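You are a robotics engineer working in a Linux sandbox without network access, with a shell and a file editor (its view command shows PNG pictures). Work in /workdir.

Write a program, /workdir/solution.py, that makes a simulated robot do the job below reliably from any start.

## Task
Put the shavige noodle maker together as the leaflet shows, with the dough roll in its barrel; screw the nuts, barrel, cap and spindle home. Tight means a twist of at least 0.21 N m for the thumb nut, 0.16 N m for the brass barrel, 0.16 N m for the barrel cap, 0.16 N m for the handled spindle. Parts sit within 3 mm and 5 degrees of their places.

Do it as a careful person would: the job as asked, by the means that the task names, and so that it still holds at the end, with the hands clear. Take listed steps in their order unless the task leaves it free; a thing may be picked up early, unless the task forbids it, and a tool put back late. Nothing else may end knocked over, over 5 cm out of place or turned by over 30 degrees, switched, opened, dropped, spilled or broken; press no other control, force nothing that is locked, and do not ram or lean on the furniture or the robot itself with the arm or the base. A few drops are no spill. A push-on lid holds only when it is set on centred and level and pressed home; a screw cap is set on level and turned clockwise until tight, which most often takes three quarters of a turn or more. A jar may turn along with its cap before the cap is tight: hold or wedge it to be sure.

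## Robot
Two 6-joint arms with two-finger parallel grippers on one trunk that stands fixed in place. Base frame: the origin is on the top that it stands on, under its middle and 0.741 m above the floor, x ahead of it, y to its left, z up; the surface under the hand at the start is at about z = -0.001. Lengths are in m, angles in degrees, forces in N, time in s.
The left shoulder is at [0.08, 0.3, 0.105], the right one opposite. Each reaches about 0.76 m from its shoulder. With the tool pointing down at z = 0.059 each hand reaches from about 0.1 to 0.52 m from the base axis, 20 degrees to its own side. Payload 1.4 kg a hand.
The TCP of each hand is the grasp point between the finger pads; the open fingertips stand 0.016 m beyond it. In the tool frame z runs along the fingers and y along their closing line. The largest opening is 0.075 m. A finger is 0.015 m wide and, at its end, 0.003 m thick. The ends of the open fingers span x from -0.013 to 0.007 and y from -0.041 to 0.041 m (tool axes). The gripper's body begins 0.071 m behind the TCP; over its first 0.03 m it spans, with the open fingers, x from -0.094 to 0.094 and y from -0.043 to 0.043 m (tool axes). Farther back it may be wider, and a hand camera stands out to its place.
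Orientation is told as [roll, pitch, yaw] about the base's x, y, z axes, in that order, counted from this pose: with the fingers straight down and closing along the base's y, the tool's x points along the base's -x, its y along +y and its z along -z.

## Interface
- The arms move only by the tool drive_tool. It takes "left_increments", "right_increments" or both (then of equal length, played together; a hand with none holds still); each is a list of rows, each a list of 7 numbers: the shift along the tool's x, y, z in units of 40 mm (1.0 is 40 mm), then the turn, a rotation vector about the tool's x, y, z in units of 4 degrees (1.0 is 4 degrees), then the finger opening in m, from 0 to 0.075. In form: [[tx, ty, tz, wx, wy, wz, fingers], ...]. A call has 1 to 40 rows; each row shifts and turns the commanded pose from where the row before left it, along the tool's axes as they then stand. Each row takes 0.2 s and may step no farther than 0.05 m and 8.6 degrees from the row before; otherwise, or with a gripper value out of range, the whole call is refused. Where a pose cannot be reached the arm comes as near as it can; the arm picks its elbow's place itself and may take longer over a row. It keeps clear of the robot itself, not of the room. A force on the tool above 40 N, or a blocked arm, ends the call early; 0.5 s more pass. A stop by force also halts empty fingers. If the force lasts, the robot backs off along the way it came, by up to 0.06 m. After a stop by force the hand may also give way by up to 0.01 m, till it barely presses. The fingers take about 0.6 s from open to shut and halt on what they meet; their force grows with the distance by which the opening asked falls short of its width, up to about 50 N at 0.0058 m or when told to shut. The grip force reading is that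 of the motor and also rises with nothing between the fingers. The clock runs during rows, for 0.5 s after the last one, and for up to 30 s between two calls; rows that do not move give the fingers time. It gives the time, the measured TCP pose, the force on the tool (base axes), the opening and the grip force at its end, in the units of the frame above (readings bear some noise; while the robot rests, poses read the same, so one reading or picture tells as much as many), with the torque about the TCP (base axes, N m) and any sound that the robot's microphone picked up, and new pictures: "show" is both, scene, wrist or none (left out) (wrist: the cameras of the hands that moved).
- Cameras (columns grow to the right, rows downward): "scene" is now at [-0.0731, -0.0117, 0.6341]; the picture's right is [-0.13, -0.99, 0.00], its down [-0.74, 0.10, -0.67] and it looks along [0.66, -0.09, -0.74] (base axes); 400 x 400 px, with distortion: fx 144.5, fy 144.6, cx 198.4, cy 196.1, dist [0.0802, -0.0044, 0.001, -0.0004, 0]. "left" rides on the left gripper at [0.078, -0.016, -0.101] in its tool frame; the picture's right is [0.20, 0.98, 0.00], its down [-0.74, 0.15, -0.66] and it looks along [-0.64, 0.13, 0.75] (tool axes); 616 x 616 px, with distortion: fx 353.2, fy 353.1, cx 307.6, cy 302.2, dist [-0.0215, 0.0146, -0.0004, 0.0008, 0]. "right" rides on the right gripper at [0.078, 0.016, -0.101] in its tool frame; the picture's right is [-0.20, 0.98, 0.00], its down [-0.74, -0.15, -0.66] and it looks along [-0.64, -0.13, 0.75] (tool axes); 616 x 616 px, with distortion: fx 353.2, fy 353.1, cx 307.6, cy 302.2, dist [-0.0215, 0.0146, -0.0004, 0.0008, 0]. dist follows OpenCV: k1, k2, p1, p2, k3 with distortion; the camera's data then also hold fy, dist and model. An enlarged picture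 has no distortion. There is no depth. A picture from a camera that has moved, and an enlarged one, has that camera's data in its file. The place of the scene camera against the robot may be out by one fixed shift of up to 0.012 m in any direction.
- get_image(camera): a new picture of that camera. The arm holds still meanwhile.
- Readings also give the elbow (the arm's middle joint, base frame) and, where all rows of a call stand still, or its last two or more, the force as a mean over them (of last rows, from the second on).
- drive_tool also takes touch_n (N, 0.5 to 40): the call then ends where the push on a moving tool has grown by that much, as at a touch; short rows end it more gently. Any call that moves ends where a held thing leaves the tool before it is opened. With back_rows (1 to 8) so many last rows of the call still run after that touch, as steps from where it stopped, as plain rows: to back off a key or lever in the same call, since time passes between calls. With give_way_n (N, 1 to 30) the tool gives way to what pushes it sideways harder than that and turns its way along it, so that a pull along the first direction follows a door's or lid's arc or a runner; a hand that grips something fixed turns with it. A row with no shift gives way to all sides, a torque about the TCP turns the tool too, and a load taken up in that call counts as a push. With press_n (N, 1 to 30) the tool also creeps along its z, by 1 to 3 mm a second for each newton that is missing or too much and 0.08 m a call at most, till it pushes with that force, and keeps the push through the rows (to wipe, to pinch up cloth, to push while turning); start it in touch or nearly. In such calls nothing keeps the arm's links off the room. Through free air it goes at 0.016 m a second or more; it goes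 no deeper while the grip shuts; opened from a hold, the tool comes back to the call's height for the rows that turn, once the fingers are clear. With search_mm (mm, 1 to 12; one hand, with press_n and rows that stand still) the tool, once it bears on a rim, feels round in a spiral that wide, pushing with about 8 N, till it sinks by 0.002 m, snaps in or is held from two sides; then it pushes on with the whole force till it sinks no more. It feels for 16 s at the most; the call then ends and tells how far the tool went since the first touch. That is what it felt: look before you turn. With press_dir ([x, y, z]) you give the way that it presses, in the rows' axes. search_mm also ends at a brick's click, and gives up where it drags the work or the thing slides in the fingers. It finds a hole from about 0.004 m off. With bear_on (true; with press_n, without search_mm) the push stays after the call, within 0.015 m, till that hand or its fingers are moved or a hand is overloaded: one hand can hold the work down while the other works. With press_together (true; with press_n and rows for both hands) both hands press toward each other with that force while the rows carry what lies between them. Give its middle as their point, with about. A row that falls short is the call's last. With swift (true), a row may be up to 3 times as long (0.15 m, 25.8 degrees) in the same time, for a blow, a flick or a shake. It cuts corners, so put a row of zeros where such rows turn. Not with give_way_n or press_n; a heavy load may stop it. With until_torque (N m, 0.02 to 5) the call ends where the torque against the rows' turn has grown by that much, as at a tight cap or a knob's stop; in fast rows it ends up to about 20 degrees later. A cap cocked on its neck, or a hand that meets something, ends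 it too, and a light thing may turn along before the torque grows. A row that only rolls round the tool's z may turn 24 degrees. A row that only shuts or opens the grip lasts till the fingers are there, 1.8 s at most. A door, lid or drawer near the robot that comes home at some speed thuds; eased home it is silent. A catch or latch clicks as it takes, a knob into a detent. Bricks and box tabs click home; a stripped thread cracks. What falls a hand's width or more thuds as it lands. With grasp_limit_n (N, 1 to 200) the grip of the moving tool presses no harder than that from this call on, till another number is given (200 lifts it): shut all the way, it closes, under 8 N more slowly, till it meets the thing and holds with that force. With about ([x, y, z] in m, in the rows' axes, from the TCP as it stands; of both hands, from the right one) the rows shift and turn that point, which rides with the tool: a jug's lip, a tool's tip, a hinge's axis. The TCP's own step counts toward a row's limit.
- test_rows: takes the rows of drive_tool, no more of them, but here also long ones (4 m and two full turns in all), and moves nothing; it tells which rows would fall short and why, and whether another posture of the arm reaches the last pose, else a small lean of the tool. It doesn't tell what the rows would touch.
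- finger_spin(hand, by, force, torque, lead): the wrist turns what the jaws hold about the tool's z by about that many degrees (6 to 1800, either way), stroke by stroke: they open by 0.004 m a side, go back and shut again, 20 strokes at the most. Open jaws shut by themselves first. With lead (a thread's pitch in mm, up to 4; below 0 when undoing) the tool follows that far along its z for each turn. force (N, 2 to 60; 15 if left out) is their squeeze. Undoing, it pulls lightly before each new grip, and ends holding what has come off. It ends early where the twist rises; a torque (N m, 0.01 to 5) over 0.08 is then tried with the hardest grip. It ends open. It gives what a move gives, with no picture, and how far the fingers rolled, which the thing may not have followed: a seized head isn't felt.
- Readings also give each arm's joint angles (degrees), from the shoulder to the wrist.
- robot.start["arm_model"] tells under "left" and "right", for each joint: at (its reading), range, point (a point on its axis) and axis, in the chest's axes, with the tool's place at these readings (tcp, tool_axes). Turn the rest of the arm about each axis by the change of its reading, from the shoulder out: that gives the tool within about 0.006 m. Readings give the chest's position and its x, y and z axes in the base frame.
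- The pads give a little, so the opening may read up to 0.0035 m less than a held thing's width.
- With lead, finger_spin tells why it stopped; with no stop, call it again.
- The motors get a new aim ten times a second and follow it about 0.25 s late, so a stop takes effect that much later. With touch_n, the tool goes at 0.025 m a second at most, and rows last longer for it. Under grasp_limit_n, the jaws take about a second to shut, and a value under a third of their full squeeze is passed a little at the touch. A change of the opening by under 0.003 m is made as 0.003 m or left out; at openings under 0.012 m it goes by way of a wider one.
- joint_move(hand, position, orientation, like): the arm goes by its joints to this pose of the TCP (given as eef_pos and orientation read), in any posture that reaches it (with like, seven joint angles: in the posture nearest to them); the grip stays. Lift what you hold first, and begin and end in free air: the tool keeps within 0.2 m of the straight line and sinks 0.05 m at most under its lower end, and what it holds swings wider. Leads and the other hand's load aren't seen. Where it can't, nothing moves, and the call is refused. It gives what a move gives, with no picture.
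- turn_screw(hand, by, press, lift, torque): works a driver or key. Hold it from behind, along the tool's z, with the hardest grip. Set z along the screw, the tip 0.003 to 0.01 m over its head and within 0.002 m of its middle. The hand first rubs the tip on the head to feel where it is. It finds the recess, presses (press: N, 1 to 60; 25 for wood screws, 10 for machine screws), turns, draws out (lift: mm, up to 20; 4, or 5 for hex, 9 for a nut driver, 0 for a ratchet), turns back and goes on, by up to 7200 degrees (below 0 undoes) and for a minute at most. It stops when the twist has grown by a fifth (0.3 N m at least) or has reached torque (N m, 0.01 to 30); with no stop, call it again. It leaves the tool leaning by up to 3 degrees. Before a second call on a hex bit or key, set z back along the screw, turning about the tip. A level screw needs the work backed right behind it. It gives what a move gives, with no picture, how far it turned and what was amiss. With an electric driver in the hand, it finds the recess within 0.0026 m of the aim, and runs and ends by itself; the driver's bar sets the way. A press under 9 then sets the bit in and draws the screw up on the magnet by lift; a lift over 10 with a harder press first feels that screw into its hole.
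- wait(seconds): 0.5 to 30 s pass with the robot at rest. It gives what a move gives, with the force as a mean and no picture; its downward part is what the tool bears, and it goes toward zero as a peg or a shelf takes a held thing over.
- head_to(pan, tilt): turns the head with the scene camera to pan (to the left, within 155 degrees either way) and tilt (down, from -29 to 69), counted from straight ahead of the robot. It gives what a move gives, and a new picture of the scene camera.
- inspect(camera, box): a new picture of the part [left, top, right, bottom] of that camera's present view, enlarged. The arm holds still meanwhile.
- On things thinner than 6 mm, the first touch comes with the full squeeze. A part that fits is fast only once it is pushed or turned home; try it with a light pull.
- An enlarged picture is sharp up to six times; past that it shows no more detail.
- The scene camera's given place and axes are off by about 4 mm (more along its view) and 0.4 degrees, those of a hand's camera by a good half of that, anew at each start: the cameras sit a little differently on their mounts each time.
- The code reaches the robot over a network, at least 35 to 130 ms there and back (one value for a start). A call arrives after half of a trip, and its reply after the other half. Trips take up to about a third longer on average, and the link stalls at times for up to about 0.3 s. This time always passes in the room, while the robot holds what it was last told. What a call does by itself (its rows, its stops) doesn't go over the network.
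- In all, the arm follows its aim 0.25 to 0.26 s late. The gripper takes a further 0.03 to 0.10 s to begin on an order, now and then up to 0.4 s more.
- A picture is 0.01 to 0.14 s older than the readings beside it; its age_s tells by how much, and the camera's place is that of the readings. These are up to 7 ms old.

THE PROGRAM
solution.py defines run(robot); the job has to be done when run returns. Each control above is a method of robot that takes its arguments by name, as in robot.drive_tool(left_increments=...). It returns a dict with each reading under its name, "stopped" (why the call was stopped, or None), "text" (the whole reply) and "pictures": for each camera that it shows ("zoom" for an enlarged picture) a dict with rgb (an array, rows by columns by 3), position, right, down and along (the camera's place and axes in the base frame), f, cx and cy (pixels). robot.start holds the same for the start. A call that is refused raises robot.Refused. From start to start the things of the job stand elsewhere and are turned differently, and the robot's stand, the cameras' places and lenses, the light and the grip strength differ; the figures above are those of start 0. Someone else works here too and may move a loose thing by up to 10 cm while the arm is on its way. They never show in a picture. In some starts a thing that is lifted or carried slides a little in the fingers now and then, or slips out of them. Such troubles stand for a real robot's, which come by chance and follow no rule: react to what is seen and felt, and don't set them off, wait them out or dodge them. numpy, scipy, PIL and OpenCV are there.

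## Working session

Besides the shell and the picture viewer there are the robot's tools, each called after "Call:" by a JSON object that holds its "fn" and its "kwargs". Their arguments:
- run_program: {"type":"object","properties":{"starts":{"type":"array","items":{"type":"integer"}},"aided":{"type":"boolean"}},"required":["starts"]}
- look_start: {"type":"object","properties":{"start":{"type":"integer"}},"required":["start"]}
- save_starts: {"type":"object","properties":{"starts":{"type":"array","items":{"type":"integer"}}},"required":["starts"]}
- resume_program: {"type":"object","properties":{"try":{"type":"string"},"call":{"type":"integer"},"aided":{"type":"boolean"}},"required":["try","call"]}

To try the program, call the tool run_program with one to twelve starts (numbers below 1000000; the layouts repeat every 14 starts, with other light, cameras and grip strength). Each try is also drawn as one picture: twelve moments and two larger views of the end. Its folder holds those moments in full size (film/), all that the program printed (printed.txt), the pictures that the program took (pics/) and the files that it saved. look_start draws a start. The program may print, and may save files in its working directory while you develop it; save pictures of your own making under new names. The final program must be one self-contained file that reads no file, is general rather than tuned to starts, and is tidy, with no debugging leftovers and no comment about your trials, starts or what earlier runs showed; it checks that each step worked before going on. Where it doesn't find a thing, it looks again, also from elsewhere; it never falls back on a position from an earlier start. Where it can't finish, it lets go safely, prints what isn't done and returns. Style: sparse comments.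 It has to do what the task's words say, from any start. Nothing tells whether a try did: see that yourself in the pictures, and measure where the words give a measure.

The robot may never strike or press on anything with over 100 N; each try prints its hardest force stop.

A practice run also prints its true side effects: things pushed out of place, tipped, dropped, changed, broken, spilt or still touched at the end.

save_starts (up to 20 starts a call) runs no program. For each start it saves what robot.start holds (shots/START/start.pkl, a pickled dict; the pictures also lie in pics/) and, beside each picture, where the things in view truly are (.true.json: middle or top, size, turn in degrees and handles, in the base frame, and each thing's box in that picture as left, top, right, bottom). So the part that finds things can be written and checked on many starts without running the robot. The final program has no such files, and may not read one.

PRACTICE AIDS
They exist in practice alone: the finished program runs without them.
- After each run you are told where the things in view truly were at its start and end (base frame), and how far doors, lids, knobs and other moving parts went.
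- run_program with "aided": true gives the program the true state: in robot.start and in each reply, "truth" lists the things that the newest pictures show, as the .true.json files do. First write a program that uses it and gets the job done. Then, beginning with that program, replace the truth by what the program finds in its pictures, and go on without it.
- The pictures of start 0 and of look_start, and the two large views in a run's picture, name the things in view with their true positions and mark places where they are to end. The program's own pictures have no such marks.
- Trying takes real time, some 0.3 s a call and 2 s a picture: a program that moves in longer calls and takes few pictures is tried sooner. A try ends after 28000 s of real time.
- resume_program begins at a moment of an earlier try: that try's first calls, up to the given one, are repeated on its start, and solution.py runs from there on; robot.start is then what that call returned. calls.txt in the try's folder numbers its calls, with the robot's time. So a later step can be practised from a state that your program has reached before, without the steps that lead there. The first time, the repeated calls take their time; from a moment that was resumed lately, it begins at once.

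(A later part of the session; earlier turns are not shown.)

```bash
cd /workdir; cat dev/n_screw.py; cat tools/sol_dev.py; cat inject.json; cat dev/offl.py
```

```text
from m_hands import *

# Squeeze for running a thread down (N) and the twist that it is tightened with (N m).
THREADS = {"nut": (25, 0.46), "barrel": (20, 0.6), "cap": (15, 0.6), "spindle": (50, 0.6)}
TURN = 2 * np.pi


class Arc:
    """A hand that turns about an upright axis, between two headings."""

    def __init__(self, arm, band, lean, low, high):
        self.arm, self.band, self.lean, self.low, self.high = arm, band, lean, low, high
        self.pivot, self.opening = None, min(band[2] * MM + GAP + 2 * MM, OPEN)

    @property
    def yaw(self):
        middle = (self.low + self.high) / 2
        return middle + wrap(heading(np.cross(self.arm.tool[:3, 1], Z)) - middle)

    @property
    def twist(self):
        return (self.arm.torque + np.cross(self.arm.tool[:3, 3] - self.pivot, self.arm.force))[2]

    def tool(self, yaw):
        return shifted(grasp(self.band, yaw, self.lean), self.pivot)

    def sweep(self, end, pace, pitch=0.0, **options):
        start = self.yaw
        yaws = np.linspace(start, end, int(abs(end - start) / (5 * DEG)) + 2)[1:]
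        tools = shifted(self.tool(yaws), np.outer((yaws - start) / TURN * pitch, Z))
        stopped = self.arm.follow(self.arm.chain.inverse(tools), pace, not pitch, **options)
        self.pivot = self.pivot + (self.yaw - start) / TURN * pitch * Z
        return stopped

    def strain(self, goal):
        """Wind the hand on by small steps for as long as the thread resists; gives the largest twist."""
        most = 0.0
        for count, yaw in enumerate(np.arange(self.yaw - 2 * DEG, self.low - DEG, -2 * DEG)):
            self.arm.follow([self.arm.chain.inverse(self.tool(yaw))], free=False)
            most = max(most, self.twist)
            if most > goal or count > 12 and (most > 0.8 * goal or self.twist < 0.18):
                break
        return most


class Screwing(Hands):
    """Running the threads down and tightening them."""

    def gauge(self, arm, part, guide, spin):
        """Measure a part on the work; tells whether it shows there."""
        place = inv(self.base.pose) @ part.pose
        view = self.look(arm, around([part, guide], 0.012))
        self.track_work(guide, view, 2.5)
        part.pose, spin = self.base.pose @ place, spin * (part.kind == "spindle")
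        guesses = part.pose @ frame(R=rot(np.outer(np.arange(-spin, spin + 1, 6) * DEG, Z)))
        fit = self.match(part, view, spread((1.2, 1.2, 4), (2, 2, 4 * (part.kind in PERIODS))), guesses)
        if fit.score < 0.45:
            cocked = self.match(part, view, spread((3, 3, 6), (8, 8, 4 * (part.kind in PERIODS))),
                                np.vstack([guesses, shifted(guesses, 0.012 * Z)]), thorough=True)
            fit = cocked if cocked.score > max(fit.score + 0.1, 0.5) else fit
        self.debug("gauge", view, [part], fit)
        part.sure = fit.score > 0.35
        if part.sure:
            part.pose = fit.pose
        return part.sure

    def arcs(self, part, seat):
        """For each arm and lean, the longest run of headings over which the hand can turn about the part."""
        band, arcs = BANDS[part.kind][0], []
        for arm in self.arms:
            yaws = heading(seat[:3, 3] - arm.chain.points[0]) + np.arange(-130, 131, 5) * DEG
            for lean in np.arange(0, 51, 5) * DEG:
                arc, able = Arc(arm, band, lean, 0, 0), np.ones(len(yaws), bool)
                for arc.pivot in (seat[:3, 3], part.pose[:3, 3]):
                    q = arm.chain.inverse(arc.tool(yaws))
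                    able &= arm.chain.margin(q - arm.offsets) > 4 * DEG
                    able[able] = self.clearance(arm, q[able], arm.hull.hand(arc.opening), [part], True) > 1.5 * MM
                runs, count = ndimage.label(able)
                if count:
                    arc.low, arc.high = yaws[runs == np.bincount(runs[able]).argmax()][[0, -1]]
                if arc.high - arc.low > 70 * DEG:
                    arcs.append(arc)
        if not arcs:
            raise Trouble("no hand can turn the %s" % part.kind)
        return arcs

    def embrace(self, arc, yaw, part, guide, seat):
        """Set the open fingers around a part on the work."""
        arm, place = arc.arm, apply(inv(self.base.pose), np.r_[seat[:2, 3], part.pose[2, 3]])
        self.make_way(arm)
        arm.opening = arc.opening
        self.travel(arm, self.escape(arm, arc.tool(yaw), 3)[-1])
        self.track_work(guide, self.look(arm, around([part, guide], 0.012)), 2.5)
        arc.pivot = apply(self.base.pose, place)
        self.close_in(arm, arc.tool(yaw), 3)

    def tighten(self, arc, kind, pitch):
        """One slow stroke with the hardest grip; tells whether the thread took the full twist."""
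        arc.arm.shut(50)
        for _ in range(12):
            if arc.yaw < arc.low + 15 * DEG:
                break
            end = max(arc.yaw - 30 * DEG, arc.low + 10 * DEG)
            if arc.twist > 0.28 or arc.sweep(end, 0.7, pitch, until_torque=0.25):
                twist = arc.strain(THREADS[kind][1])
                self.log("strain", kind, twist, arc.yaw / DEG)
                if twist > 0.8 * THREADS[kind][1]:
                    return True
        return False

    def wind(self, part, guide, seat, pitch, height):
        """Screw a round part home, stroke by stroke."""
        arc = max(self.arcs(part, seat), key=lambda a: a.high - a.low - a.lean)
        arm, left, tight = arc.arm, height / pitch * TURN, False
        self.log("wind", part.kind, arm.side, arc.lean / DEG, arc.low / DEG, arc.high / DEG)
        self.embrace(arc, (arc.low + arc.high) / 2, part, guide, seat)
        while not tight and left > -TURN:
            arc.sweep(arc.high, 3, swift=True)
            if left > 70 * DEG:
                arm.shut(THREADS[part.kind][0])
                if arc.sweep(max(arc.low, arc.high - left + 45 * DEG), 2.5, pitch, swift=True, until_torque=0.2):
                    tight = self.tighten(arc, part.kind, pitch)
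            else:
                tight = self.tighten(arc, part.kind, pitch)
            left -= max(arc.high - arc.yaw, 20 * DEG)
            self.log("stroke", left / DEG, arm.width / MM, (apply(arm.tool, PAD) - arc.pivot) / MM, arm.force, arm.torque)
            if not -5 < arm.width / MM - arc.band[2] < 3:
                raise Trouble("the fingers lost the %s" % part.kind)
            arm.open(arc.opening)
            part.pose[2, 3] = arc.pivot[2]
        self.withdraw(arm)
        return arm, tight

    def crank(self, part, pitch, turn):
        """Push the spindle's handle round with the shut fingers, till it stiffens or has turned that far."""
        pivot, handle = part.pose[:3, 3].copy(), heading(part.pose[:3, 0])
        arm = self.nearest(pivot)[0]
        outward = heading(pivot - arm.chain.points[0])
        first = outward + wrap(handle + 90 * DEG - outward, np.pi) + np.pi

        def tools(angles, lean):
            axes, sunk = grip_axes(outward, lean), np.maximum(first - angles - 70 * DEG, 0) / TURN * pitch
            return frame(pivot + np.c_[0.04 * np.cos(angles), 0.04 * np.sin(angles), 0.062 - sunk] - axes @ PAD, axes)

        marks = first - turn - 70 * DEG + np.r_[1980:150:-30, 150:-1:-12.5] * DEG
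        marks = np.r_[first, marks[marks < first - 25 * DEG]]
        for lean in np.arange(30, 61, 5) * DEG:
            if arm.chain.margin(arm.chain.inverse(tools(marks, lean)) - arm.offsets).min() > 4 * DEG:
                break
        self.make_way(arm)
        arm.opening = 0.0
        self.close_in(arm, tools(marks, lean)[0], 3)
        for start, end in zip(marks, marks[1:]):
            arm.follow(arm.chain.inverse(tools(np.linspace(start, end, 4)[1:], lean)), 0.4, False)
            lag = wrap(heading(apply(arm.tool, PAD) - pivot) - end)
            done = max(first - end - lag - 70 * DEG, 0)
            part.pose = frame(pivot - Z * done / TURN * pitch, rot(Z * (handle - done)))
            self.log("crank", done / DEG, lag / DEG, arm.force)
            if lag > 15 * DEG:
                break
        arm.follow(arm.chain.inverse(tools(end + lag + np.array([10, 25]) * DEG, lean)), 0.4)
        self.withdraw(arm)
        return arm

    def wrench(self, part, guide, seat, pitch):
        """Tighten the spindle with the fingers astride its handle."""
        def grip(arc):
            handle = arc.low + 25 * DEG + (heading(part.pose[:3, 0]) - arc.low - 25 * DEG) % np.pi
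            return min(handle - 5 * DEG, arc.high), handle - arc.high

        arc = min(self.arcs(part, seat),
                  key=lambda a: a.lean + max(grip(a)[1], 0) + max(70 * DEG + a.low - grip(a)[0], 0))
        yaw, askew = grip(arc)
        self.log("wrench", arc.arm.side, arc.lean / DEG, arc.low / DEG, arc.high / DEG, yaw / DEG, askew / DEG)
        if askew > 62 * DEG:
            return None, False
        arc.opening = OPEN
        self.embrace(arc, yaw, part, guide, seat)
        tight = self.tighten(arc, "spindle", pitch)
        askew = np.arcsin(np.clip((arc.arm.width - 0.019) / 0.03, 0, 0.8))
        part.pose = frame(arc.pivot, rot(Z * (arc.yaw + askew)))
        self.log("wrenched", tight, arc.yaw / DEG, arc.arm.width / MM)
        arc.arm.open(OPEN)
        self.withdraw(arc.arm)
        return arc.arm, tight

    def screw(self, arm, part, guide, place, pitch):
        tight = False
        for attempt in range(7):
            seat = self.base.pose @ place
            height = part.pose[2, 3] - seat[2, 3]
            self.log("height", height / MM)
            if tight and height < 2.2 * MM:
                return
            if part.kind != "spindle":
                arm, tight = self.wind(part, guide, seat, pitch, height)
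            elif height > 3 * MM or attempt % 2 == 0:
                arm = self.crank(part, pitch, max(height / pitch * TURN, 110 * DEG))
            else:
                turner, tight = self.wrench(part, guide, seat, pitch)
                arm = turner or arm
            if not self.gauge(arm, part, guide, 90):
                break
        raise Trouble("the %s does not screw home" % part.kind)
import sys, traceback, json; sys.path.insert(0,'/workdir/dev')
import o_job, m_hands
from o_job import *
from devtools import *
START=os.getcwd().split('start')[-1].split('_')[0]
INJ=json.load(open('/workdir/inject.json')).get(START,{})
if 'witness' in INJ: m_hands.WITNESSED=tuple(BANDS)
class E(Job,Debug):
    def travel(s,arm,goal):
        if arm.load and s.done in INJ.get('drop',[]):
            INJ['drop'].remove(s.done); way=s.route(arm,goal)
            arm.follow([arm.q+(way[0]-arm.q)*.25]); arm.opening=OPEN; arm.follow([arm.q+(way[0]-arm.q)*.3])
            arm.shut(20); arm.unload(); raise Trouble('injected drop')
        return super().travel(arm,goal)
    def peek(s,arm,tag):
        if 'peek' in INJ and s.done>=10:
            r=s.robot.get_image(camera=arm.side)
            s.log('PEEK',tag,*['%s %s t%s'%(t['name'].split()[1],np.round(np.array(t['centre'])*1000),t['tilt']) for t in r.get('truth') or [] if any(k in t['name'] for k in ('dough','piston','brass barrel','sieve'))])
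    def release(s,arm):
        s.peek(arm,'held'); super().release(arm); s.peek(arm,'released')
    def save(s,name):
        s.peek(min(s.arms,key=lambda a:norm(a.tool[:3,3]-s.base.centre)),'end'); super().save(name)
if 'exp' in INJ:
    import exp2; E.tamp=exp2.tamp; E.peek=exp2.peek
watch(Arm)
def run(robot):
    t=time.time(); o_job.Job=E; r=Rec(robot)
    try:
        if 'resume' in INJ:
            e=E.__new__(E); e.leaning=unit(np.array(INJ.get('lean',[0,0])+[0.])); e.fittings=0; e.restore(r,'/workdir/runs/'+INJ['resume']); e.holds={k:Holds(k,e.arms[0].hull) for k in BANDS}
            for step in STEPS[e.done:INJ.get('until',14)]:
                e.log('STEP',e.done,step[0]); e.persist(7,e.step,*step); e.save(str(e.done))
            e.persist(4,e.clear_hands)
        else: o_job.run(r)
    except Exception as x:
        open('log.txt','a').write(traceback.format_exc()); print('CRASH',repr(x)[:150])
    for l in open('log.txt'):
        if 'TROUBLE' in l: print(l.strip()[:110])
{"56":{"peek":1},"58":{"peek":1},"61":{"peek":1},"62":{"peek":1},"65":{"peek":1},"68":{"peek":1}}
import importlib, glob, os
globals().update(vars(importlib.import_module(sorted(os.path.basename(f)[:-3] for f in glob.glob('/workdir/dev/?_*.py'))[-1])))
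from devtools import *
from fake import Fake
from aid import KIND, all_truth
def plan(l):
    d=glob.glob('/workdir/runs/03[01]_start%d'%l)[0]; f,c,p,v=pickle.load(open(d+'/over.pkl','rb')); P=Plan(p[:3,3],-.004); P.rgb=cv2.imread(d+'/over.png')[...,::-1].copy()
    P.valid=np.unpackbits(v).reshape(800,2000)>0
    return P.finish()
class Quiet:
    def log(s,*a): pass
    debug=debug_plan=save=log
def world(Cls,l):
    s=type('W',(Quiet,Cls),{})(Fake(l)); th,s.clutter,s.corner,s.table=pickle.load(open('/workdir/v/world%d.pkl'%l,'rb'))
    s.things=[Thing(k,T) for k,T in th]; s.built=[t for t in s.things if t.kind=='base']
    s.base.pose=frame(s.base.pose[:3,3],rot(Z*heading(s.base.pose[:3,0])))
    d=glob.glob('/workdir/runs/03[01]_start%d'%l)[0]; f,c,p,v=pickle.load(open(d+'/over.pkl','rb')); s.plan=Plan(p[:3,3],-.004); s.plan.valid=np.unpackbits(v).reshape(800,2000)>0
    for a in s.arms: a.follow([np.array([-128,32,38,80,90,0])*DEG])
    return s
```

```bash
cd /workdir; for n in 56 58 61 62 65; do echo == $n; grep -E "strain|TROUBLE|off seat (piston|dough)|tamp" runs/054_start$n/log.txt | cut -c1-130; grep PEEK runs/054_start$n/log.txt | tail -1 | cut -c1-200; tail -1 runs/054_start$n/log.txt | cut -c1-80; done
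```

```text
== 56
260 457s strain nut 0.47 68.9
336 618s strain nut 0.48 -30.69
430 780s strain nut 0.45 56.98
441 795s TROUBLE the fingers did not close on the sieve
557 955s strain barrel 0.72 100.26
584 979s off seat dough [ 2.72 -0.63 -3.59] 5.26
607 999s tamp [-0.08 -0.37  3.46 -0.49  0.43  0.  ] [0.9 1.3 5.9]
608 1000s tamp [ 1.6   1.07 -2.43 -0.32  0.25  0.  ] [-1.  -0.4 -2.4]
609 1000s tamp [ 1.01  0.58 -0.51 -0.39  0.33  0.  ] [2.5 1.5 4.4]
614 1003s off seat piston [-0.84  0.2  -0.24] 2.15
616 1007s off seat piston [-1.    0.33  0.38] 1.96
694 1148s strain cap 0.65 58.56
825 1364s strain spindle 0.82 -9.04
829 1368s PEEK end sieve [330. -49.  88.] t0 dough [330. -49. 112.] t3 piston [328. -51. 142.] t3 barrel [329. -50. 111.] t0
831 1378s arrived [-1.27  0.03  2.65  0.15  0.75  0.73] 
== 58
268 466s strain nut 0.49 68.28
338 622s strain nut 0.53 47.58
410 785s strain nut 0.47 61.77
480 902s strain barrel 0.94 83.48
506 931s off seat dough [ 2.92  0.89 -7.25] 7.4
524 952s tamp [-0.56 -0.23  4.37 -0.1   0.58  0.  ] [-2.  -1.2  6.7]
525 954s tamp [ 0.19  0.71 -1.49 -0.16 -0.74 -0.  ] [-3.   1.2 -4. ]
526 954s tamp [-0.2   0.84  0.87 -0.19 -0.22 -0.  ] [3.  1.3 3.8]
531 957s off seat piston [-0.31 -0.24  0.1 ] 2.22
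533 960s off seat piston [-0.36 -0.32  0.14] 2.07
533 960s TROUBLE the piston does not sit right
549 977s tamp [-0.45 -0.41  5.43 -0.19  0.66  0.  ] [0.2 1.9 9.8]
550 978s tamp [-0.19  0.56 -0.52 -0.21 -0.7  -0.  ] [-3.9  0.7 -3.3]
551 979s tamp [-0.15  0.48  0.96 -0.39 -0.3  -0.  ] [0.5 1.9 2.9]
556 981s off seat piston [-0.25 -0.17  0.09] 2.42
558 984s off seat piston [-0.2  -0.57  0.18] 2.17
558 984s TROUBLE the piston does not sit right
574 1001s tamp [-0.25 -0.72  5.32 -0.27  0.61  0.  ] [-3.  -1.   4.3]
575 1002s tamp [-0.07  1.06 -1.58 -0.2  -0.74  0.  ] [-3.9  2.1 -6.1]
576 1003s tamp [-0.44  1.29  0.87 -0.09 -0.55  0.  ] [ 2.6 -1.2  3.4]
581 1006s off seat piston [-0.15  0.05  0.15] 2.24
650 1118s strain cap 0.78 38.45
779 1330s strain spindle 0.79 60.64
783 1333s PEEK end sieve [ 299. -257.   92.] t0 dough [ 299. -256.  116.] t4 piston [ 301. -257.  147.] t4 barrel [ 300. -257.  116.] t0
784 1341s arrived [-1.59 -2.76 -0.62 -0.37  0.36  0.28] 
== 61
92 203s TROUBLE stopped in row 4 (right hand): the held thing left the tool; the commanded pose is now the measured one
297 535s strain nut 0.47 24.94
307 552s TROUBLE the fingers did not close on the nut
409 768s strain nut 0.49 45.88
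492 926s strain nut 0.53 52.55
577 1074s strain barrel 0.82 65.56
595 1098s strain barrel 0.73 88.71
627 1131s off seat dough [ 1.69  1.83 -3.82] 7.14
649 1154s tamp [-0.38 -0.21  4.85  0.05  0.67  0.  ] [-0.3 -1.   7.1]
650 1155s tamp [ 1.27  0.3  -2.8  -0.55  0.25  0.  ] [-2.6  1.8 -3.1]
651 1156s tamp [ 0.21  0.94  0.47 -0.51  0.32  0.  ] [2.9 1.8 4.3]
656 1159s off seat piston [ 0.19 -0.53 -0.02] 0.96
740 1285s strain cap 0.62 9.78
871 1497s strain spindle 0.93 41.49
875 1500s PEEK end sieve [ 298. -339.   91.] t0 piston [ 298. -340.  145.] t3
876 1507s arrived [ 0.08  0.09 -2.09  0.11 -0.07  0.32] 
== 62
272 508s strain nut 0.6 84.17
354 680s strain nut 0.4 -14.78
440 849s strain nut 0.21 109.99
444 855s strain nut 0.47 80.39
516 956s strain barrel 0.84 118.14
548 988s off seat dough [ 0.35 -0.76 -1.5 ] 0.45
565 1008s tamp [ 0.3  -0.61  4.96 -0.4   0.55 -0.  ] [1.7 1.5 6.4]
566 1009s tamp [ 0.15  0.95 -2.33 -0.17 -0.37  0.  ] [-4.6 -2.4 -3.9]
567 1010s tamp [-0.41  0.69 -0.18 -0.17 -0.29  0.  ] [0.6 3.6 2.8]
572 1013s off seat piston [-0.2   0.41 -0.16] 2.04
574 1017s off seat piston [-0.25  0.53  0.33] 1.99
644 1127s strain cap 0.66 64.81
784 1339s strain spindle 0.77 -85.45
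788 1342s PEEK end sieve [311. -39.  93.] t0 dough [311. -39. 117.] t3 piston [310. -39. 148.] t3 barrel [311. -39. 117.] t0
790 1352s arrived [ 0.71  3.34  0.15 -0.05  0.12 -0.16] 
== 65
294 508s strain nut 0.48 72.7
380 674s strain nut 0.61 -38.72
452 831s strain nut 0.51 80.5
544 962s strain barrel 0.59 112.69
568 991s off seat dough [-3.73  1.58  1.36] 5.23
591 1016s tamp [-0.76 -0.79  4.99 -0.47  0.62 -0.  ] [0.5 0.7 7.4]
592 1017s tamp [-0.82  0.33 -2.47 -0.3  -0.09 -0.  ] [-3.3 -1.  -2.6]
593 1017s tamp [-1.35  0.62  0.68 -0.27 -0.13 -0.  ] [0.3 1.5 3.6]
598 1020s off seat piston [-0.19  0.48  0.26] 1.9
680 1136s strain cap 0.67 55.83
710 1210s TROUBLE the fingers did not close on the spindle
874 1432s strain spindle 1.0 85.29
878 1435s PEEK end sieve [315. -99.  94.] t0 dough [314. -99. 118.] t4 piston [316. -98. 148.] t4 barrel [315. -98. 118.] t0
879 1443s arrived [-0.11 -1.45 -0.12 -0.4   0.05 -0.01] 
```

```bash
cd /workdir; cat tools/pk.sh; cat tools/ar.sh; cat tools/dry.py; cat tools/par.sh; cat dev/fake.py; cat dev/devtools.py; cat tools/shift.py
```

```text
grep "PEEK\| at \|off seat [dp]\|TROUBLE\|tamp" runs/$1/log.txt | tr -s ' ' | cut -c1-140
# ar.sh run from to [exclude-regex]
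awk -v a=$2 -v b=$3 '$1+0>=a && $1+0<=b' /workdir/runs/$1/log.txt | grep -v -E "${4:-^$}" | sed 's/  */ /g' | cut -c1-${W:-150}
# dry run of the whole job on the kinematic stand-in with perfect vision
import sys,traceback; sys.path.insert(0,'/workdir/dev')
from offl import *
class F: pass
class Dry(Job):
    def look(s,arm,*a): f=F(); f.pose=s.camera(arm); return f
    def cross_check(s,arm,g):
        m=arm.load.centre; a,b=(unit(s.camera(x)[:3,3]-m) for x in (arm,arm.load.witness)); s.wit='wit az%.0f el%.0f d%.2f'%(abs(wrap(heading(a)-heading(b)))/DEG,np.arcsin(b[2])/DEG,norm(s.camera(arm.load.witness)[:3,3]-m))
    wit='NO WITNESS'
    def match(s,t,view,prior,guesses=(),anchor=None,thorough=0):
        f=F(); f.pose=t.pose.copy(); f.score=f.seen=1.; return f
    def pick(s,arm,part,n): s.robot.grip=s.holds[part.kind].widths[n]-.001; super().pick(arm,part,n)
    def embrace(s,arc,*a): s.robot.grip=arc.band[2]*MM-.001; super().embrace(arc,*a)
    def tighten(s,arc,kind,pitch): arc.arm.shut(50); arc.sweep(arc.yaw-20*DEG,.7,pitch); arc.strain(.4); return True
Arm.FRICTION=Arm.PLAY=Arm.SOFTNESS=np.zeros(6)
import m_hands; m_hands.trace_thread=lambda p,*a:p
for l in map(int,sys.argv[1:]):
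    t0=time.time(); s=world(Dry,l); out=[]
    s.log=lambda *a: a[0]=='move' and (abs(a[5])>35 or a[2]=='stop') and out.append('%s%s %s l%d'%(a[1][:4],'*' if a[2]=='stop' else '','LR'[a[3]],a[5])) or a[0]=='wrench' and out.append(str(np.round(a[2:])))
    for k,p in (('sieve',(.143,-.377)),('piston',(.138,-.402))):
        if s.missing([k]): s.things.append(Thing(k,frame((*p,s.table))))
    try:
        for st in STEPS: s.step(*st)
        s.clear_hands()
    except Exception: print(traceback.format_exc()[-900:])
    print(l,' | '.join(out),s.wit,'cpu %.0fs sim %.0fs calls %d'%(time.time()-t0,s.robot.t,s.robot.n))
#!/bin/bash
# par.sh script : run script on layouts 0-13 in two processes
export OMP_NUM_THREADS=1 OPENBLAS_NUM_THREADS=1
python $1 0 1 2 3 4 5 6 > /tmp/p0.txt 2>&1 &
python $1 7 8 9 10 11 12 13 > /tmp/p1.txt 2>&1; wait; cat /tmp/p0.txt /tmp/p1.txt
"""Offline stand-in: kinematic robot without pictures."""
from i_sight import *
import pickle
class Fake:
    class Refused(Exception): pass
    def __init__(s,layout):
        s.start=pickle.load(open('/workdir/shots/%d/start.pkl'%layout,'rb')); s.state={k:v for k,v in s.start.items() if k.startswith(('left_','right_'))}; s.n=0; s.t=0; s.truth=[]
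        s.ch={k:Chain(s.start['arm_model'][k],s.start['chest position']) for k in ('left','right')}
    def drive_tool(s,**k):
        s.n+=1
        for side in ('left','right'):
            rows=k.get(side+'_increments')
            if not rows: continue
            T=frame(s.state[side+'_eef_pos'],Rotation.from_euler('xyz',s.state[side+'_orientation'],degrees=True).as_matrix()@DOWN)
            m=3 if k.get('swift') else 1
            for r in np.array(rows):
                assert norm(r[:3])*.04<=.05*m and norm(r[3:6])*4<=8.6*m and 0<=r[6]<=.075
                T=T@frame(r[:3]*.04,rot(r[3:6]*4*DEG))
            s.t+=.2*len(rows)+.6
            s.state[side+'_eef_pos']=T[:3,3]; s.state[side+'_orientation']=Rotation.from_matrix(T[:3,:3]@DOWN).as_euler('xyz',degrees=True); s.state[side+'_joint angles']=np.insert(s.ch[side].inverse(T)/DEG,2,0); s.state[side+'_width']=r[6] if r[6] else getattr(s,'grip',0)
        return dict(s.state,stopped=None,text='')
    def joint_move(s,**k): return dict(s.state,stopped=None,text='')
import os, time, pickle
from d_vision import *
np.set_printoptions(precision=2, suppress=True, linewidth=200)
U = np.r_[[MM] * 3, [DEG] * 3]


class Rec:
    """robot wrapper: counts calls, logs (pictures as png refs are in pics/)"""
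    def __init__(s, robot):
        s.r = robot; s.start = robot.start; s.Refused = robot.Refused; s.n = 0; s.t = 0; s.truth = []; s.real = 0; s.last = robot.start
        s.f = open('calls.log', 'w')
    def __getattr__(s, n):
        if n.startswith('__'): raise AttributeError(n)
        def f(**k):
            s.n += 1; t = time.time()
            r = getattr(s.r, n)(**k); s.real += time.time() - t
            s.t = r.get('time', s.t); s.truth = r.get('truth') or s.truth; s.last = r
            extra = [l for l in r['text'].split('\n') if not l.startswith(('time', 'left_', 'right_', 'chest', 'head', 'left joints', 'right joints', 'truth'))]
            print(s.n, s.t, n, {a: (len(b) if a.endswith('increments') else b) for a, b in k.items()}, r.get('stopped'), ' | '.join(extra)[:300], file=s.f, flush=True)
            return r
        return f


def overlay(view, bodies, sz=420, gamma=.7):
    ls = [Outline(s, T, view, 7) for s, T in bodies]; px = np.vstack([l.pixels for l in ls] + [np.zeros((0, 2))])
    H, W = view.rgb.shape[:2]; s = sz / max(W, H)
    im = cv2.resize((255 * (view.rgb / 255.) ** gamma).astype(np.uint8), None, fx=s, fy=s, interpolation=cv2.INTER_AREA)
    for l, c in zip(ls, [(255, 0, 0), (0, 255, 0), (0, 255, 255), (255, 0, 255)] * 20):
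        for u in (l.pixels + .5) * s - .5: cv2.circle(im, tuple(np.round(u * 16).astype(int)), 9, c, -1, cv2.LINE_AA, 4)
    return im


class Debug:
    def log(self, *a):
        with open('log.txt', 'a') as f:
            if isinstance(a[-1], ValueError): import traceback; f.write(traceback.format_exc()); a += ('VALUEERROR',)
            print('%d %.0fs' % (self.robot.n, self.robot.t), *[round(float(x), 2) if isinstance(x, (float, np.floating)) else x for x in a], file=f)
    def debug(self, tag, view, things, fit):
        os.makedirs('dbg', exist_ok=True)
        first = things[0]; rel = [(t.kind, inv(first.pose) @ t.pose) for t in things]
        others = [(t.kind, t.pose) for t in self.things if t not in things and norm(t.pose[:3, 3] - first.pose[:3, 3]) < .2]
        name = 'dbg/%04d_%s_%s' % (self.robot.n, tag, first.kind)
        self.log('  ', tag, first.kind, 'score %.2f seen %.2f' % (fit.score, fit.seen), gap(first.pose, fit.pose) / U)
        pickle.dump(dict(jpg=cv2.imencode('.jpg', view.rgb, [cv2.IMWRITE_JPEG_QUALITY, 97, cv2.IMWRITE_JPEG_SAMPLING_FACTOR, cv2.IMWRITE_JPEG_SAMPLING_FACTOR_444])[1], f=view.f, centre=view.centre, pose=view.pose,
                         screens=[T for _, T in view.screens], rel=rel, others=others, guess=first.pose, fit=fit.pose, score=fit.score, truth=self.robot.truth), open(name + '.pkl', 'wb'))
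    def save(self, name):
        r = self.robot; self.log('SAVE', name)
        for o in [self] + self.arms: o.robot = None
        self.calls = r.n
        pickle.dump(self.__dict__, open('state_%s.pkl' % name, 'wb'))
        for o in [self] + self.arms: o.robot = r
    def restore(self, robot, path):
        self.__dict__.update(pickle.load(open(path, 'rb'))); robot.n = self.calls
        for o in [self] + self.arms: o.robot = robot
        for t in self.things: t.__dict__.update({k: v for k, v in type(t)(t.kind, t.pose).__dict__.items() if k in ('solids', 'skin', 'middle', 'reach') or k not in t.__dict__})
    def debug_plan(self, plan):
        os.makedirs('dbg', exist_ok=True); im = plan.rgb.copy()
        for t in self.things:
            for u in Outline(t.solids, t.pose, plan, 4).pixels.round().astype(int): im[u[1], u[0]] = (255, 0, 0)
        r, c = np.nonzero(plan.valid[::8, ::8]); cv2.imwrite('dbg/%04d_plan.jpg' % self.robot.n, im[r.min() * 8:r.max() * 8, c.min() * 8:c.max() * 8, ::-1])
        pickle.dump((cv2.imencode('.jpg', plan.rgb, [cv2.IMWRITE_JPEG_QUALITY, 97, cv2.IMWRITE_JPEG_SAMPLING_FACTOR, cv2.IMWRITE_JPEG_SAMPLING_FACTOR_444])[1], plan.f, plan.table, plan.pose, np.packbits(plan.valid), [(t.kind, t.pose) for t in self.things]), open('dbg/%04d.plan' % self.robot.n, 'wb'))


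def watch(Arm):
    """log aim - motors after every send"""
    send = Arm.send
    def spy(self, aims, **o):
        try: return send(self, aims, **o)
        finally:
            if hasattr(self.robot, 'f'):
                a = np.asarray(aims)[-1]
                print('    lag', (a - self.motors) / DEG, gap(self.chain.forward(self.motors), self.chain.forward(a)) / U, 'q', (self.motors / DEG).round(), 'F', self.force, file=self.robot.f, flush=True)
    Arm.send = spy
import json,glob,pickle,sys,numpy as np
def load(s):
    T={}
    for f in glob.glob('shots/%d/pics/*.true.json'%s):
        d=json.load(open(f)); d=d if isinstance(d,list) else d.get('things',d)
        for t in d:
            if any(k in t['name'] for k in('catch cup','collar','sieve','dough','piston','barrel','handled')): T[t['name']]=np.array(t['centre'])
    return T
ref={l:load(l) for l in range(14)}; rows={}
for s in sorted(int(d.split('/')[1]) for d in glob.glob('shots/*')):
    T=load(s); R=ref[s%14]; d=np.median([T[k]-R[k] for k in T if k in R],0)
    st=pickle.load(open('shots/%d/start.pkl'%s,'rb'))
    rows.setdefault(s%14,[]).append((s,d,st['head pan, tilt']))
for l,v in sorted(rows.items()):
    print(l,len(v),'pan %.0f'%v[0][2][0],' '.join('%d:%s/%s'%(s,np.round(d[:2],2),h) for s,d,h in v if abs(d[:2]).max()>.004))
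base={l:[T for k,T in pickle.load(open('v/world%d.pkl'%l,'rb'))[0] if k=='base'][0][1,3] for l in range(14)}
top={l:max(T[1,3] for k,T in pickle.load(open('v/world%d.pkl'%l,'rb'))[0] if k!='plate') for l in range(14)}
G={}
for l,v in rows.items():
    for s,d,h in v:
        p=pickle.load(open('shots/%d/start.pkl'%s,'rb'))['pictures']['scene']; e,a=np.array(p['position']),np.array(p['along'])
        G.setdefault((round(base[l]+d[1],2),l,round(top[l]+d[1],1)),[]).append((e-a*e[2]/a[2])[1])
for k,v in sorted(G.items()): print(*k,np.round([min(v),max(v)],2))
```

```bash
cd /workdir; for n in 56 58 61 62 65; do echo == $n; sh tools/pk.sh 054_start$n | grep PEEK | sed 's/sieve [^t]*t[0-9]* //; s/barrel.*//' | tail -12; done
```

```text
== 56
585 979s PEEK end dough [329. -50. 112.] t11 piston [ 398. -321. 7.] t0 
610 1000s PEEK held dough [331. -48. 112.] t1 piston [328. -50. 142.] t1 
613 1003s PEEK released dough [331. -49. 112.] t2 piston [328. -50. 142.] t2 
617 1007s PEEK end dough [331. -49. 112.] t2 piston [328. -50. 142.] t2 
636 1040s PEEK held dough [330. -48. 112.] t2 piston [328. -50. 142.] t2 
639 1043s PEEK released dough [330. -48. 112.] t2 piston [328. -50. 142.] t2 
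698 1150s PEEK end dough [330. -48. 112.] t3 piston [328. -50. 142.] t3 
712 1191s PEEK held dough [330. -48. 112.] t3 piston [328. -50. 142.] t3 
715 1194s PEEK released dough [330. -48. 112.] t3 piston [328. -50. 142.] t3 
746 1248s PEEK held dough [330. -48. 112.] t3 piston [328. -50. 142.] t3 
749 1250s PEEK released dough [330. -48. 112.] t3 piston [328. -50. 142.] t3 
829 1368s PEEK end dough [330. -49. 112.] t3 piston [328. -51. 142.] t3 
== 58
555 981s PEEK released dough [ 298. -256. 116.] t2 piston [ 301. -257. 147.] t2 
577 1003s PEEK held dough [ 298. -256. 116.] t2 piston [ 301. -257. 147.] t1 
580 1006s PEEK released dough [ 298. -256. 116.] t2 piston [ 301. -257. 147.] t2 
582 1006s PEEK end dough [ 298. -256. 116.] t2 piston [ 301. -257. 147.] t2 
599 1026s PEEK held dough [ 298. -256. 116.] t3 piston [ 300. -258. 147.] t3 
602 1028s PEEK released dough [ 298. -256. 116.] t3 piston [ 300. -257. 147.] t3 
654 1121s PEEK end dough [ 299. -256. 116.] t4 piston [ 301. -257. 147.] t4 
668 1163s PEEK held dough [ 299. -256. 116.] t4 piston [ 301. -257. 147.] t4 
671 1166s PEEK released dough [ 299. -256. 116.] t4 piston [ 301. -257. 147.] t4 
706 1230s PEEK held dough [ 299. -256. 116.] t4 piston [ 301. -257. 147.] t4 
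709 1234s PEEK released dough [ 299. -256. 116.] t4 piston [ 301. -257. 147.] t4 
783 1333s PEEK end dough [ 299. -256. 116.] t4 piston [ 301. -257. 147.] t4 
== 61
628 1131s PEEK end dough [ 298. -339. 114.] t9 piston [ 144. -652. 9.] t0 
652 1156s PEEK held piston [ 299. -340. 144.] t1 
655 1159s PEEK released piston [ 299. -340. 145.] t1 
657 1159s PEEK end piston [ 299. -340. 145.] t1 
679 1182s PEEK held piston [ 299. -340. 145.] t1 
682 1185s PEEK released piston [ 299. -340. 145.] t1 
744 1288s PEEK end piston [ 299. -340. 145.] t2 
760 1330s PEEK held piston [ 299. -340. 145.] t2
763 1334s PEEK released piston [ 299. -340. 145.] t2
797 1394s PEEK held piston [ 298. -340. 145.] t2 
800 1398s PEEK released piston [ 298. -340. 145.] t2
875 1500s PEEK end piston [ 298. -340. 145.] t3
== 62
549 988s PEEK end dough [312. -40. 117.] t0 piston [ 198. -319. 12.] t0 
568 1010s PEEK held dough [312. -40. 117.] t1 piston [311. -40. 147.] t1 
571 1013s PEEK released dough [311. -39. 117.] t2 piston [310. -39. 148.] t2 
575 1017s PEEK end dough [311. -39. 117.] t2 piston [310. -39. 148.] t2 
592 1036s PEEK held dough [312. -39. 117.] t2 piston [310. -39. 148.] t2 
595 1038s PEEK released dough [312. -39. 117.] t2 piston [310. -39. 148.] t2 
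648 1130s PEEK end dough [311. -39. 117.] t2 piston [310. -39. 148.] t2 
661 1171s PEEK held dough [311. -39. 117.] t2 piston [310. -39. 148.] t2 
664 1174s PEEK released dough [311. -39. 117.] t2 piston [310. -39. 148.] t2 
695 1218s PEEK held dough [312. -39. 117.] t2 piston [310. -39. 148.] t2 
698 1220s PEEK released dough [311. -39. 117.] t2 piston [310. -39. 148.] t2 
788 1342s PEEK end dough [311. -39. 117.] t3 piston [310. -39. 148.] t3 
== 65
569 991s PEEK end dough [316. -98. 118.] t10 piston [ 555. -387. 13.] t0 
594 1017s PEEK held dough [314. -98. 117.] t2 piston [316. -98. 148.] t1 
597 1020s PEEK released dough [314. -98. 118.] t2 piston [316. -98. 148.] t2 
599 1020s PEEK end dough [314. -98. 118.] t2 piston [316. -98. 148.] t2 
616 1038s PEEK held dough [314. -99. 118.] t3 piston [316. -98. 148.] t3 
619 1041s PEEK released dough [314. -99. 118.] t3 piston [316. -98. 148.] t3 
684 1138s PEEK end dough [314. -99. 118.] t3 piston [316. -98. 148.] t3 
697 1178s PEEK held dough [314. -99. 118.] t3 piston [316. -98. 148.] t3 
700 1180s PEEK released dough [314. -99. 118.] t3 piston [316. -98. 148.] t3 
800 1341s PEEK held dough [314. -99. 118.] t3 piston [316. -98. 148.] t3 
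803 1343s PEEK released dough [314. -99. 118.] t3 piston [316. -98. 148.] t3 
878 1435s PEEK end dough [314. -99. 118.] t4 piston [316. -98. 148.] t4 
```

```bash
cd /workdir; cat dev/exp2.py; cat dev/c_shapes.py; ls runs | tail -50 | tr '\n' ' '
```

```text
from o_job import *
import json
def peek(s,arm,tag):
    r=s.robot.get_image(camera=arm.side); T={t['name'].split()[1]:t for t in r['truth'] if ' ' in t['name']}; b=np.array(T['barrel']['centre'])
    s.log('PEEK',tag,*['%s %s t%s y%s'%(k,np.round((T[k]['centre']-b)*1000),T[k]['tilt'],T[k]['yaw']) for k in('dough','piston') if k in T],arm.force)
def tamp(s,arm,guide,seat):
    X=json.load(open('/workdir/exp.json')); seat=guide.pose@seat; lean=np.array(X['lean']+[0.])
    peek(s,arm,'lowered')
    for op in X['ops']:
        if op[0]=='go':
            s.bring(arm,shifted(seat,(lean*op[1]+Z*op[2])*MM),.3,False)
        if op[0]=='twist':
            tools=nudged(arm.load.pose,s.miss(arm,shifted(seat,(lean*op[1]+Z*op[2])*MM)))@frame(R=rot(np.outer(np.linspace(0,op[3],9)[1:]*DEG,Z)))@inv(arm.load.grip)
            arm.follow(arm.chain.inverse(tools),.5,False)
        s.log('at',-s.miss(arm,seat)/TWIST); peek(s,arm,str(op))
from b_solids import *

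THIRDS = [frame(R=rot(Z * a * DEG)) for a in (0, 120, 240)]
STUDS = [T @ frame((0.066, 0, 0)) for T in THIRDS]
ACROSS = frame((0, 0, 0.0665), rot(Y * np.pi / 2))
SHAPES = {
    "base": [Turned([(0, 0, 0), (84, 0, 0), (85, 1.3, .4), (85, 10, 1), (83, 12, .5), (0, 12, 0)]),
             Turned([(32.1, 12.1, .4), (36.8, 12.1, .3), (36.8, 15.3, 0), (36.2, 16, .5), (33.6, 16, .5),
                     (32.1, 14.4, .5)], flank=0)]
    + [Turned([(0, 12.1, 0), (4, 12.1, .5), (4, 77.5, 0), (0, 77.5, 0)], T, .7) for T in STUDS]
    + [Turned([(0, 77.5, 0), (4, 77.5, 3), (4, 93, 0), (3, 95, 3), (0, 95, 0)], T, 3) for T in STUDS],
    "cup": [Turned([(0, 0, 0), (29.5, 0, .3), (31, 1.6, .5), (31, 29.2, .4), (30.4, 30, 1), (29, 30, .5),
                    (28.3, 29.2, .4), (28.3, 2.7, 0), (0, 2.7, 0)], flank=.3)],
    "leg": [Turned([(4.65, 1.5, 1), (6.15, 0, .5), (11.4, 0, .3), (12, 0.6, 1), (12, 59.3, .5), (11.4, 60, .5),
                    (6.15, 60, .5), (4.65, 58.5, 1)])],
    "collar": [Turned([(18, 0, 0), (29.7, 0.3, 1), (29.7, 8, 1), (24.6, 8, 0), (24.6, 19, .3), (24, 20, .5),
                       (22.4, 20, .3), (21.2, 19, .5), (21.2, 16, 0), (18, 16, .5)])]
    + [Turned([(4.8, 0.3, .5), (13, 0.3, 1), (13, 7.4, 1), (12.4, 8, 0), (5.4, 8, 0), (4.8, 7.4, 2)], T) for T in STUDS]
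    + [Block(box((28, 57), (-8.8, 8.8), (0.3, 7.2)), T, [(0, 4), (1, 5), (2, 6), (3, 7)]) for T in THIRDS],
    "nut": [Turned([(4.4, 1, .3), (5.4, 0, .5), (8.3, 0, .5), (9, 0.7, .2), (9, 5, 0), (13.3, 5, .6), (13.85, 5.7, .3),
                    (13.85, 15.2, .2), (13.27, 16, 1), (4.85, 16, .6), (4.4, 15.4, .6)], flank=.2)],
    "sieve": [Turned([(0, 0, 0), (19.7, 0, .3), (20.7, 1, .4), (20.7, 12, 1), (17.7, 12, .5), (17.7, 3, 0), (0, 3, 0)],
                     flank=.2)],
    "barrel": [Turned([(26, 0, .5), (29.3, 0.2, 1), (29.3, 12.3, .5), (28.6, 12.5, 0), (28.6, 15.2, 0), (27.9, 16, .5),
                       (24.5, 16.1, .5), (24.5, 74.5, 0), (24, 75, 1), (22.5, 75, .5), (21.5, 74, 1),
                       (21.5, 12, 0), (26, 12, 0)])],
    "dough": [Turned([(0, 0, 0), (15, 0, 0), (18, 3, 1), (19, 6.4, 0), (19, 32.4, 0), (18, 36, 1), (0, 36, 0)])],
    "piston": [Turned([(0, 0, 0), (19.2, 0, .3), (20.7, 1.5, 1), (20.7, 13, 1), (19.7, 14.1, .5), (0, 14.1, 0)]),
               Turned([(0, 14.1, 0), (7, 14.1, 0), (7, 24.5, 1), (6, 25.6, 1), (0, 25.6, 0)], flank=.2)],
    "cap": [Turned([(26.5, 0, .5), (29.5, 0.6, 1), (29.5, 20.3, .4), (29.1, 21, 0), (29.1, 24.2, .6), (28.5, 25, 1),
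                    (12, 25, .2), (12, 40.3, .6), (11.35, 41.1, 1), (8.1, 41.1, .5), (6.6, 39.5, 1), (6.6, 21, 0),
                    (26, 21, 0)])],
    "holder": [Turned([(0, 0, 0), (25.75, 0.5, 1), (25.75, 35, 1), (24.75, 36, 0), (7.75, 36, .5), (6.75, 35, 1),
                       (6.75, 6, 0), (0, 6, 0)])],
    "spindle": [Turned([(0, -52, 0), (5, -52, 1), (7.5, -48.75, 0), (8.3, -31, 0), (7, -10, 0), (7, 10, 0),
                        (8.3, 31, 0), (7.5, 48.75, 0), (5, 52, 1), (0, 52, 0)], ACROSS),
                Turned([(0, 0, 0), (5, 0, 1), (6, 1, 0), (6, 56.5, 0), (10, 56.5, 1), (10, 75, .5), (8, 77, .5),
                        (0, 77, 0)], flank=.7)],
    "saucer": [Turned([(0, 0, 0), (40, 0, .3), (40, 4, 1), (0, 4, 0)], flank=0)],
    "plate": [Block(box((-36, 36), (-100, 100), (0, 20)))],
}
038_start6 038_start7 038_start8 038_start9 039_start6 040_start11 040_start12 040_start13 040_start14 040_start16 040_start19 041_start6 041_start7 042_start20 042_start22 042_start23 042_start25 042_start26 042_start27 043_start20 043_start6 044_start0 045_start25 045_start28 045_start30 045_start33 045_start34 045_start39 046_start43 046_start44 046_start45 047_start34 048_start28 049_start43 050_start43 050_start46 050_start47 050_start49 050_start52 050_start55 051_start52 052_start52 053_start52 054_start56 054_start58 054_start61 054_start62 054_start65 054_start68 060_start68 
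```

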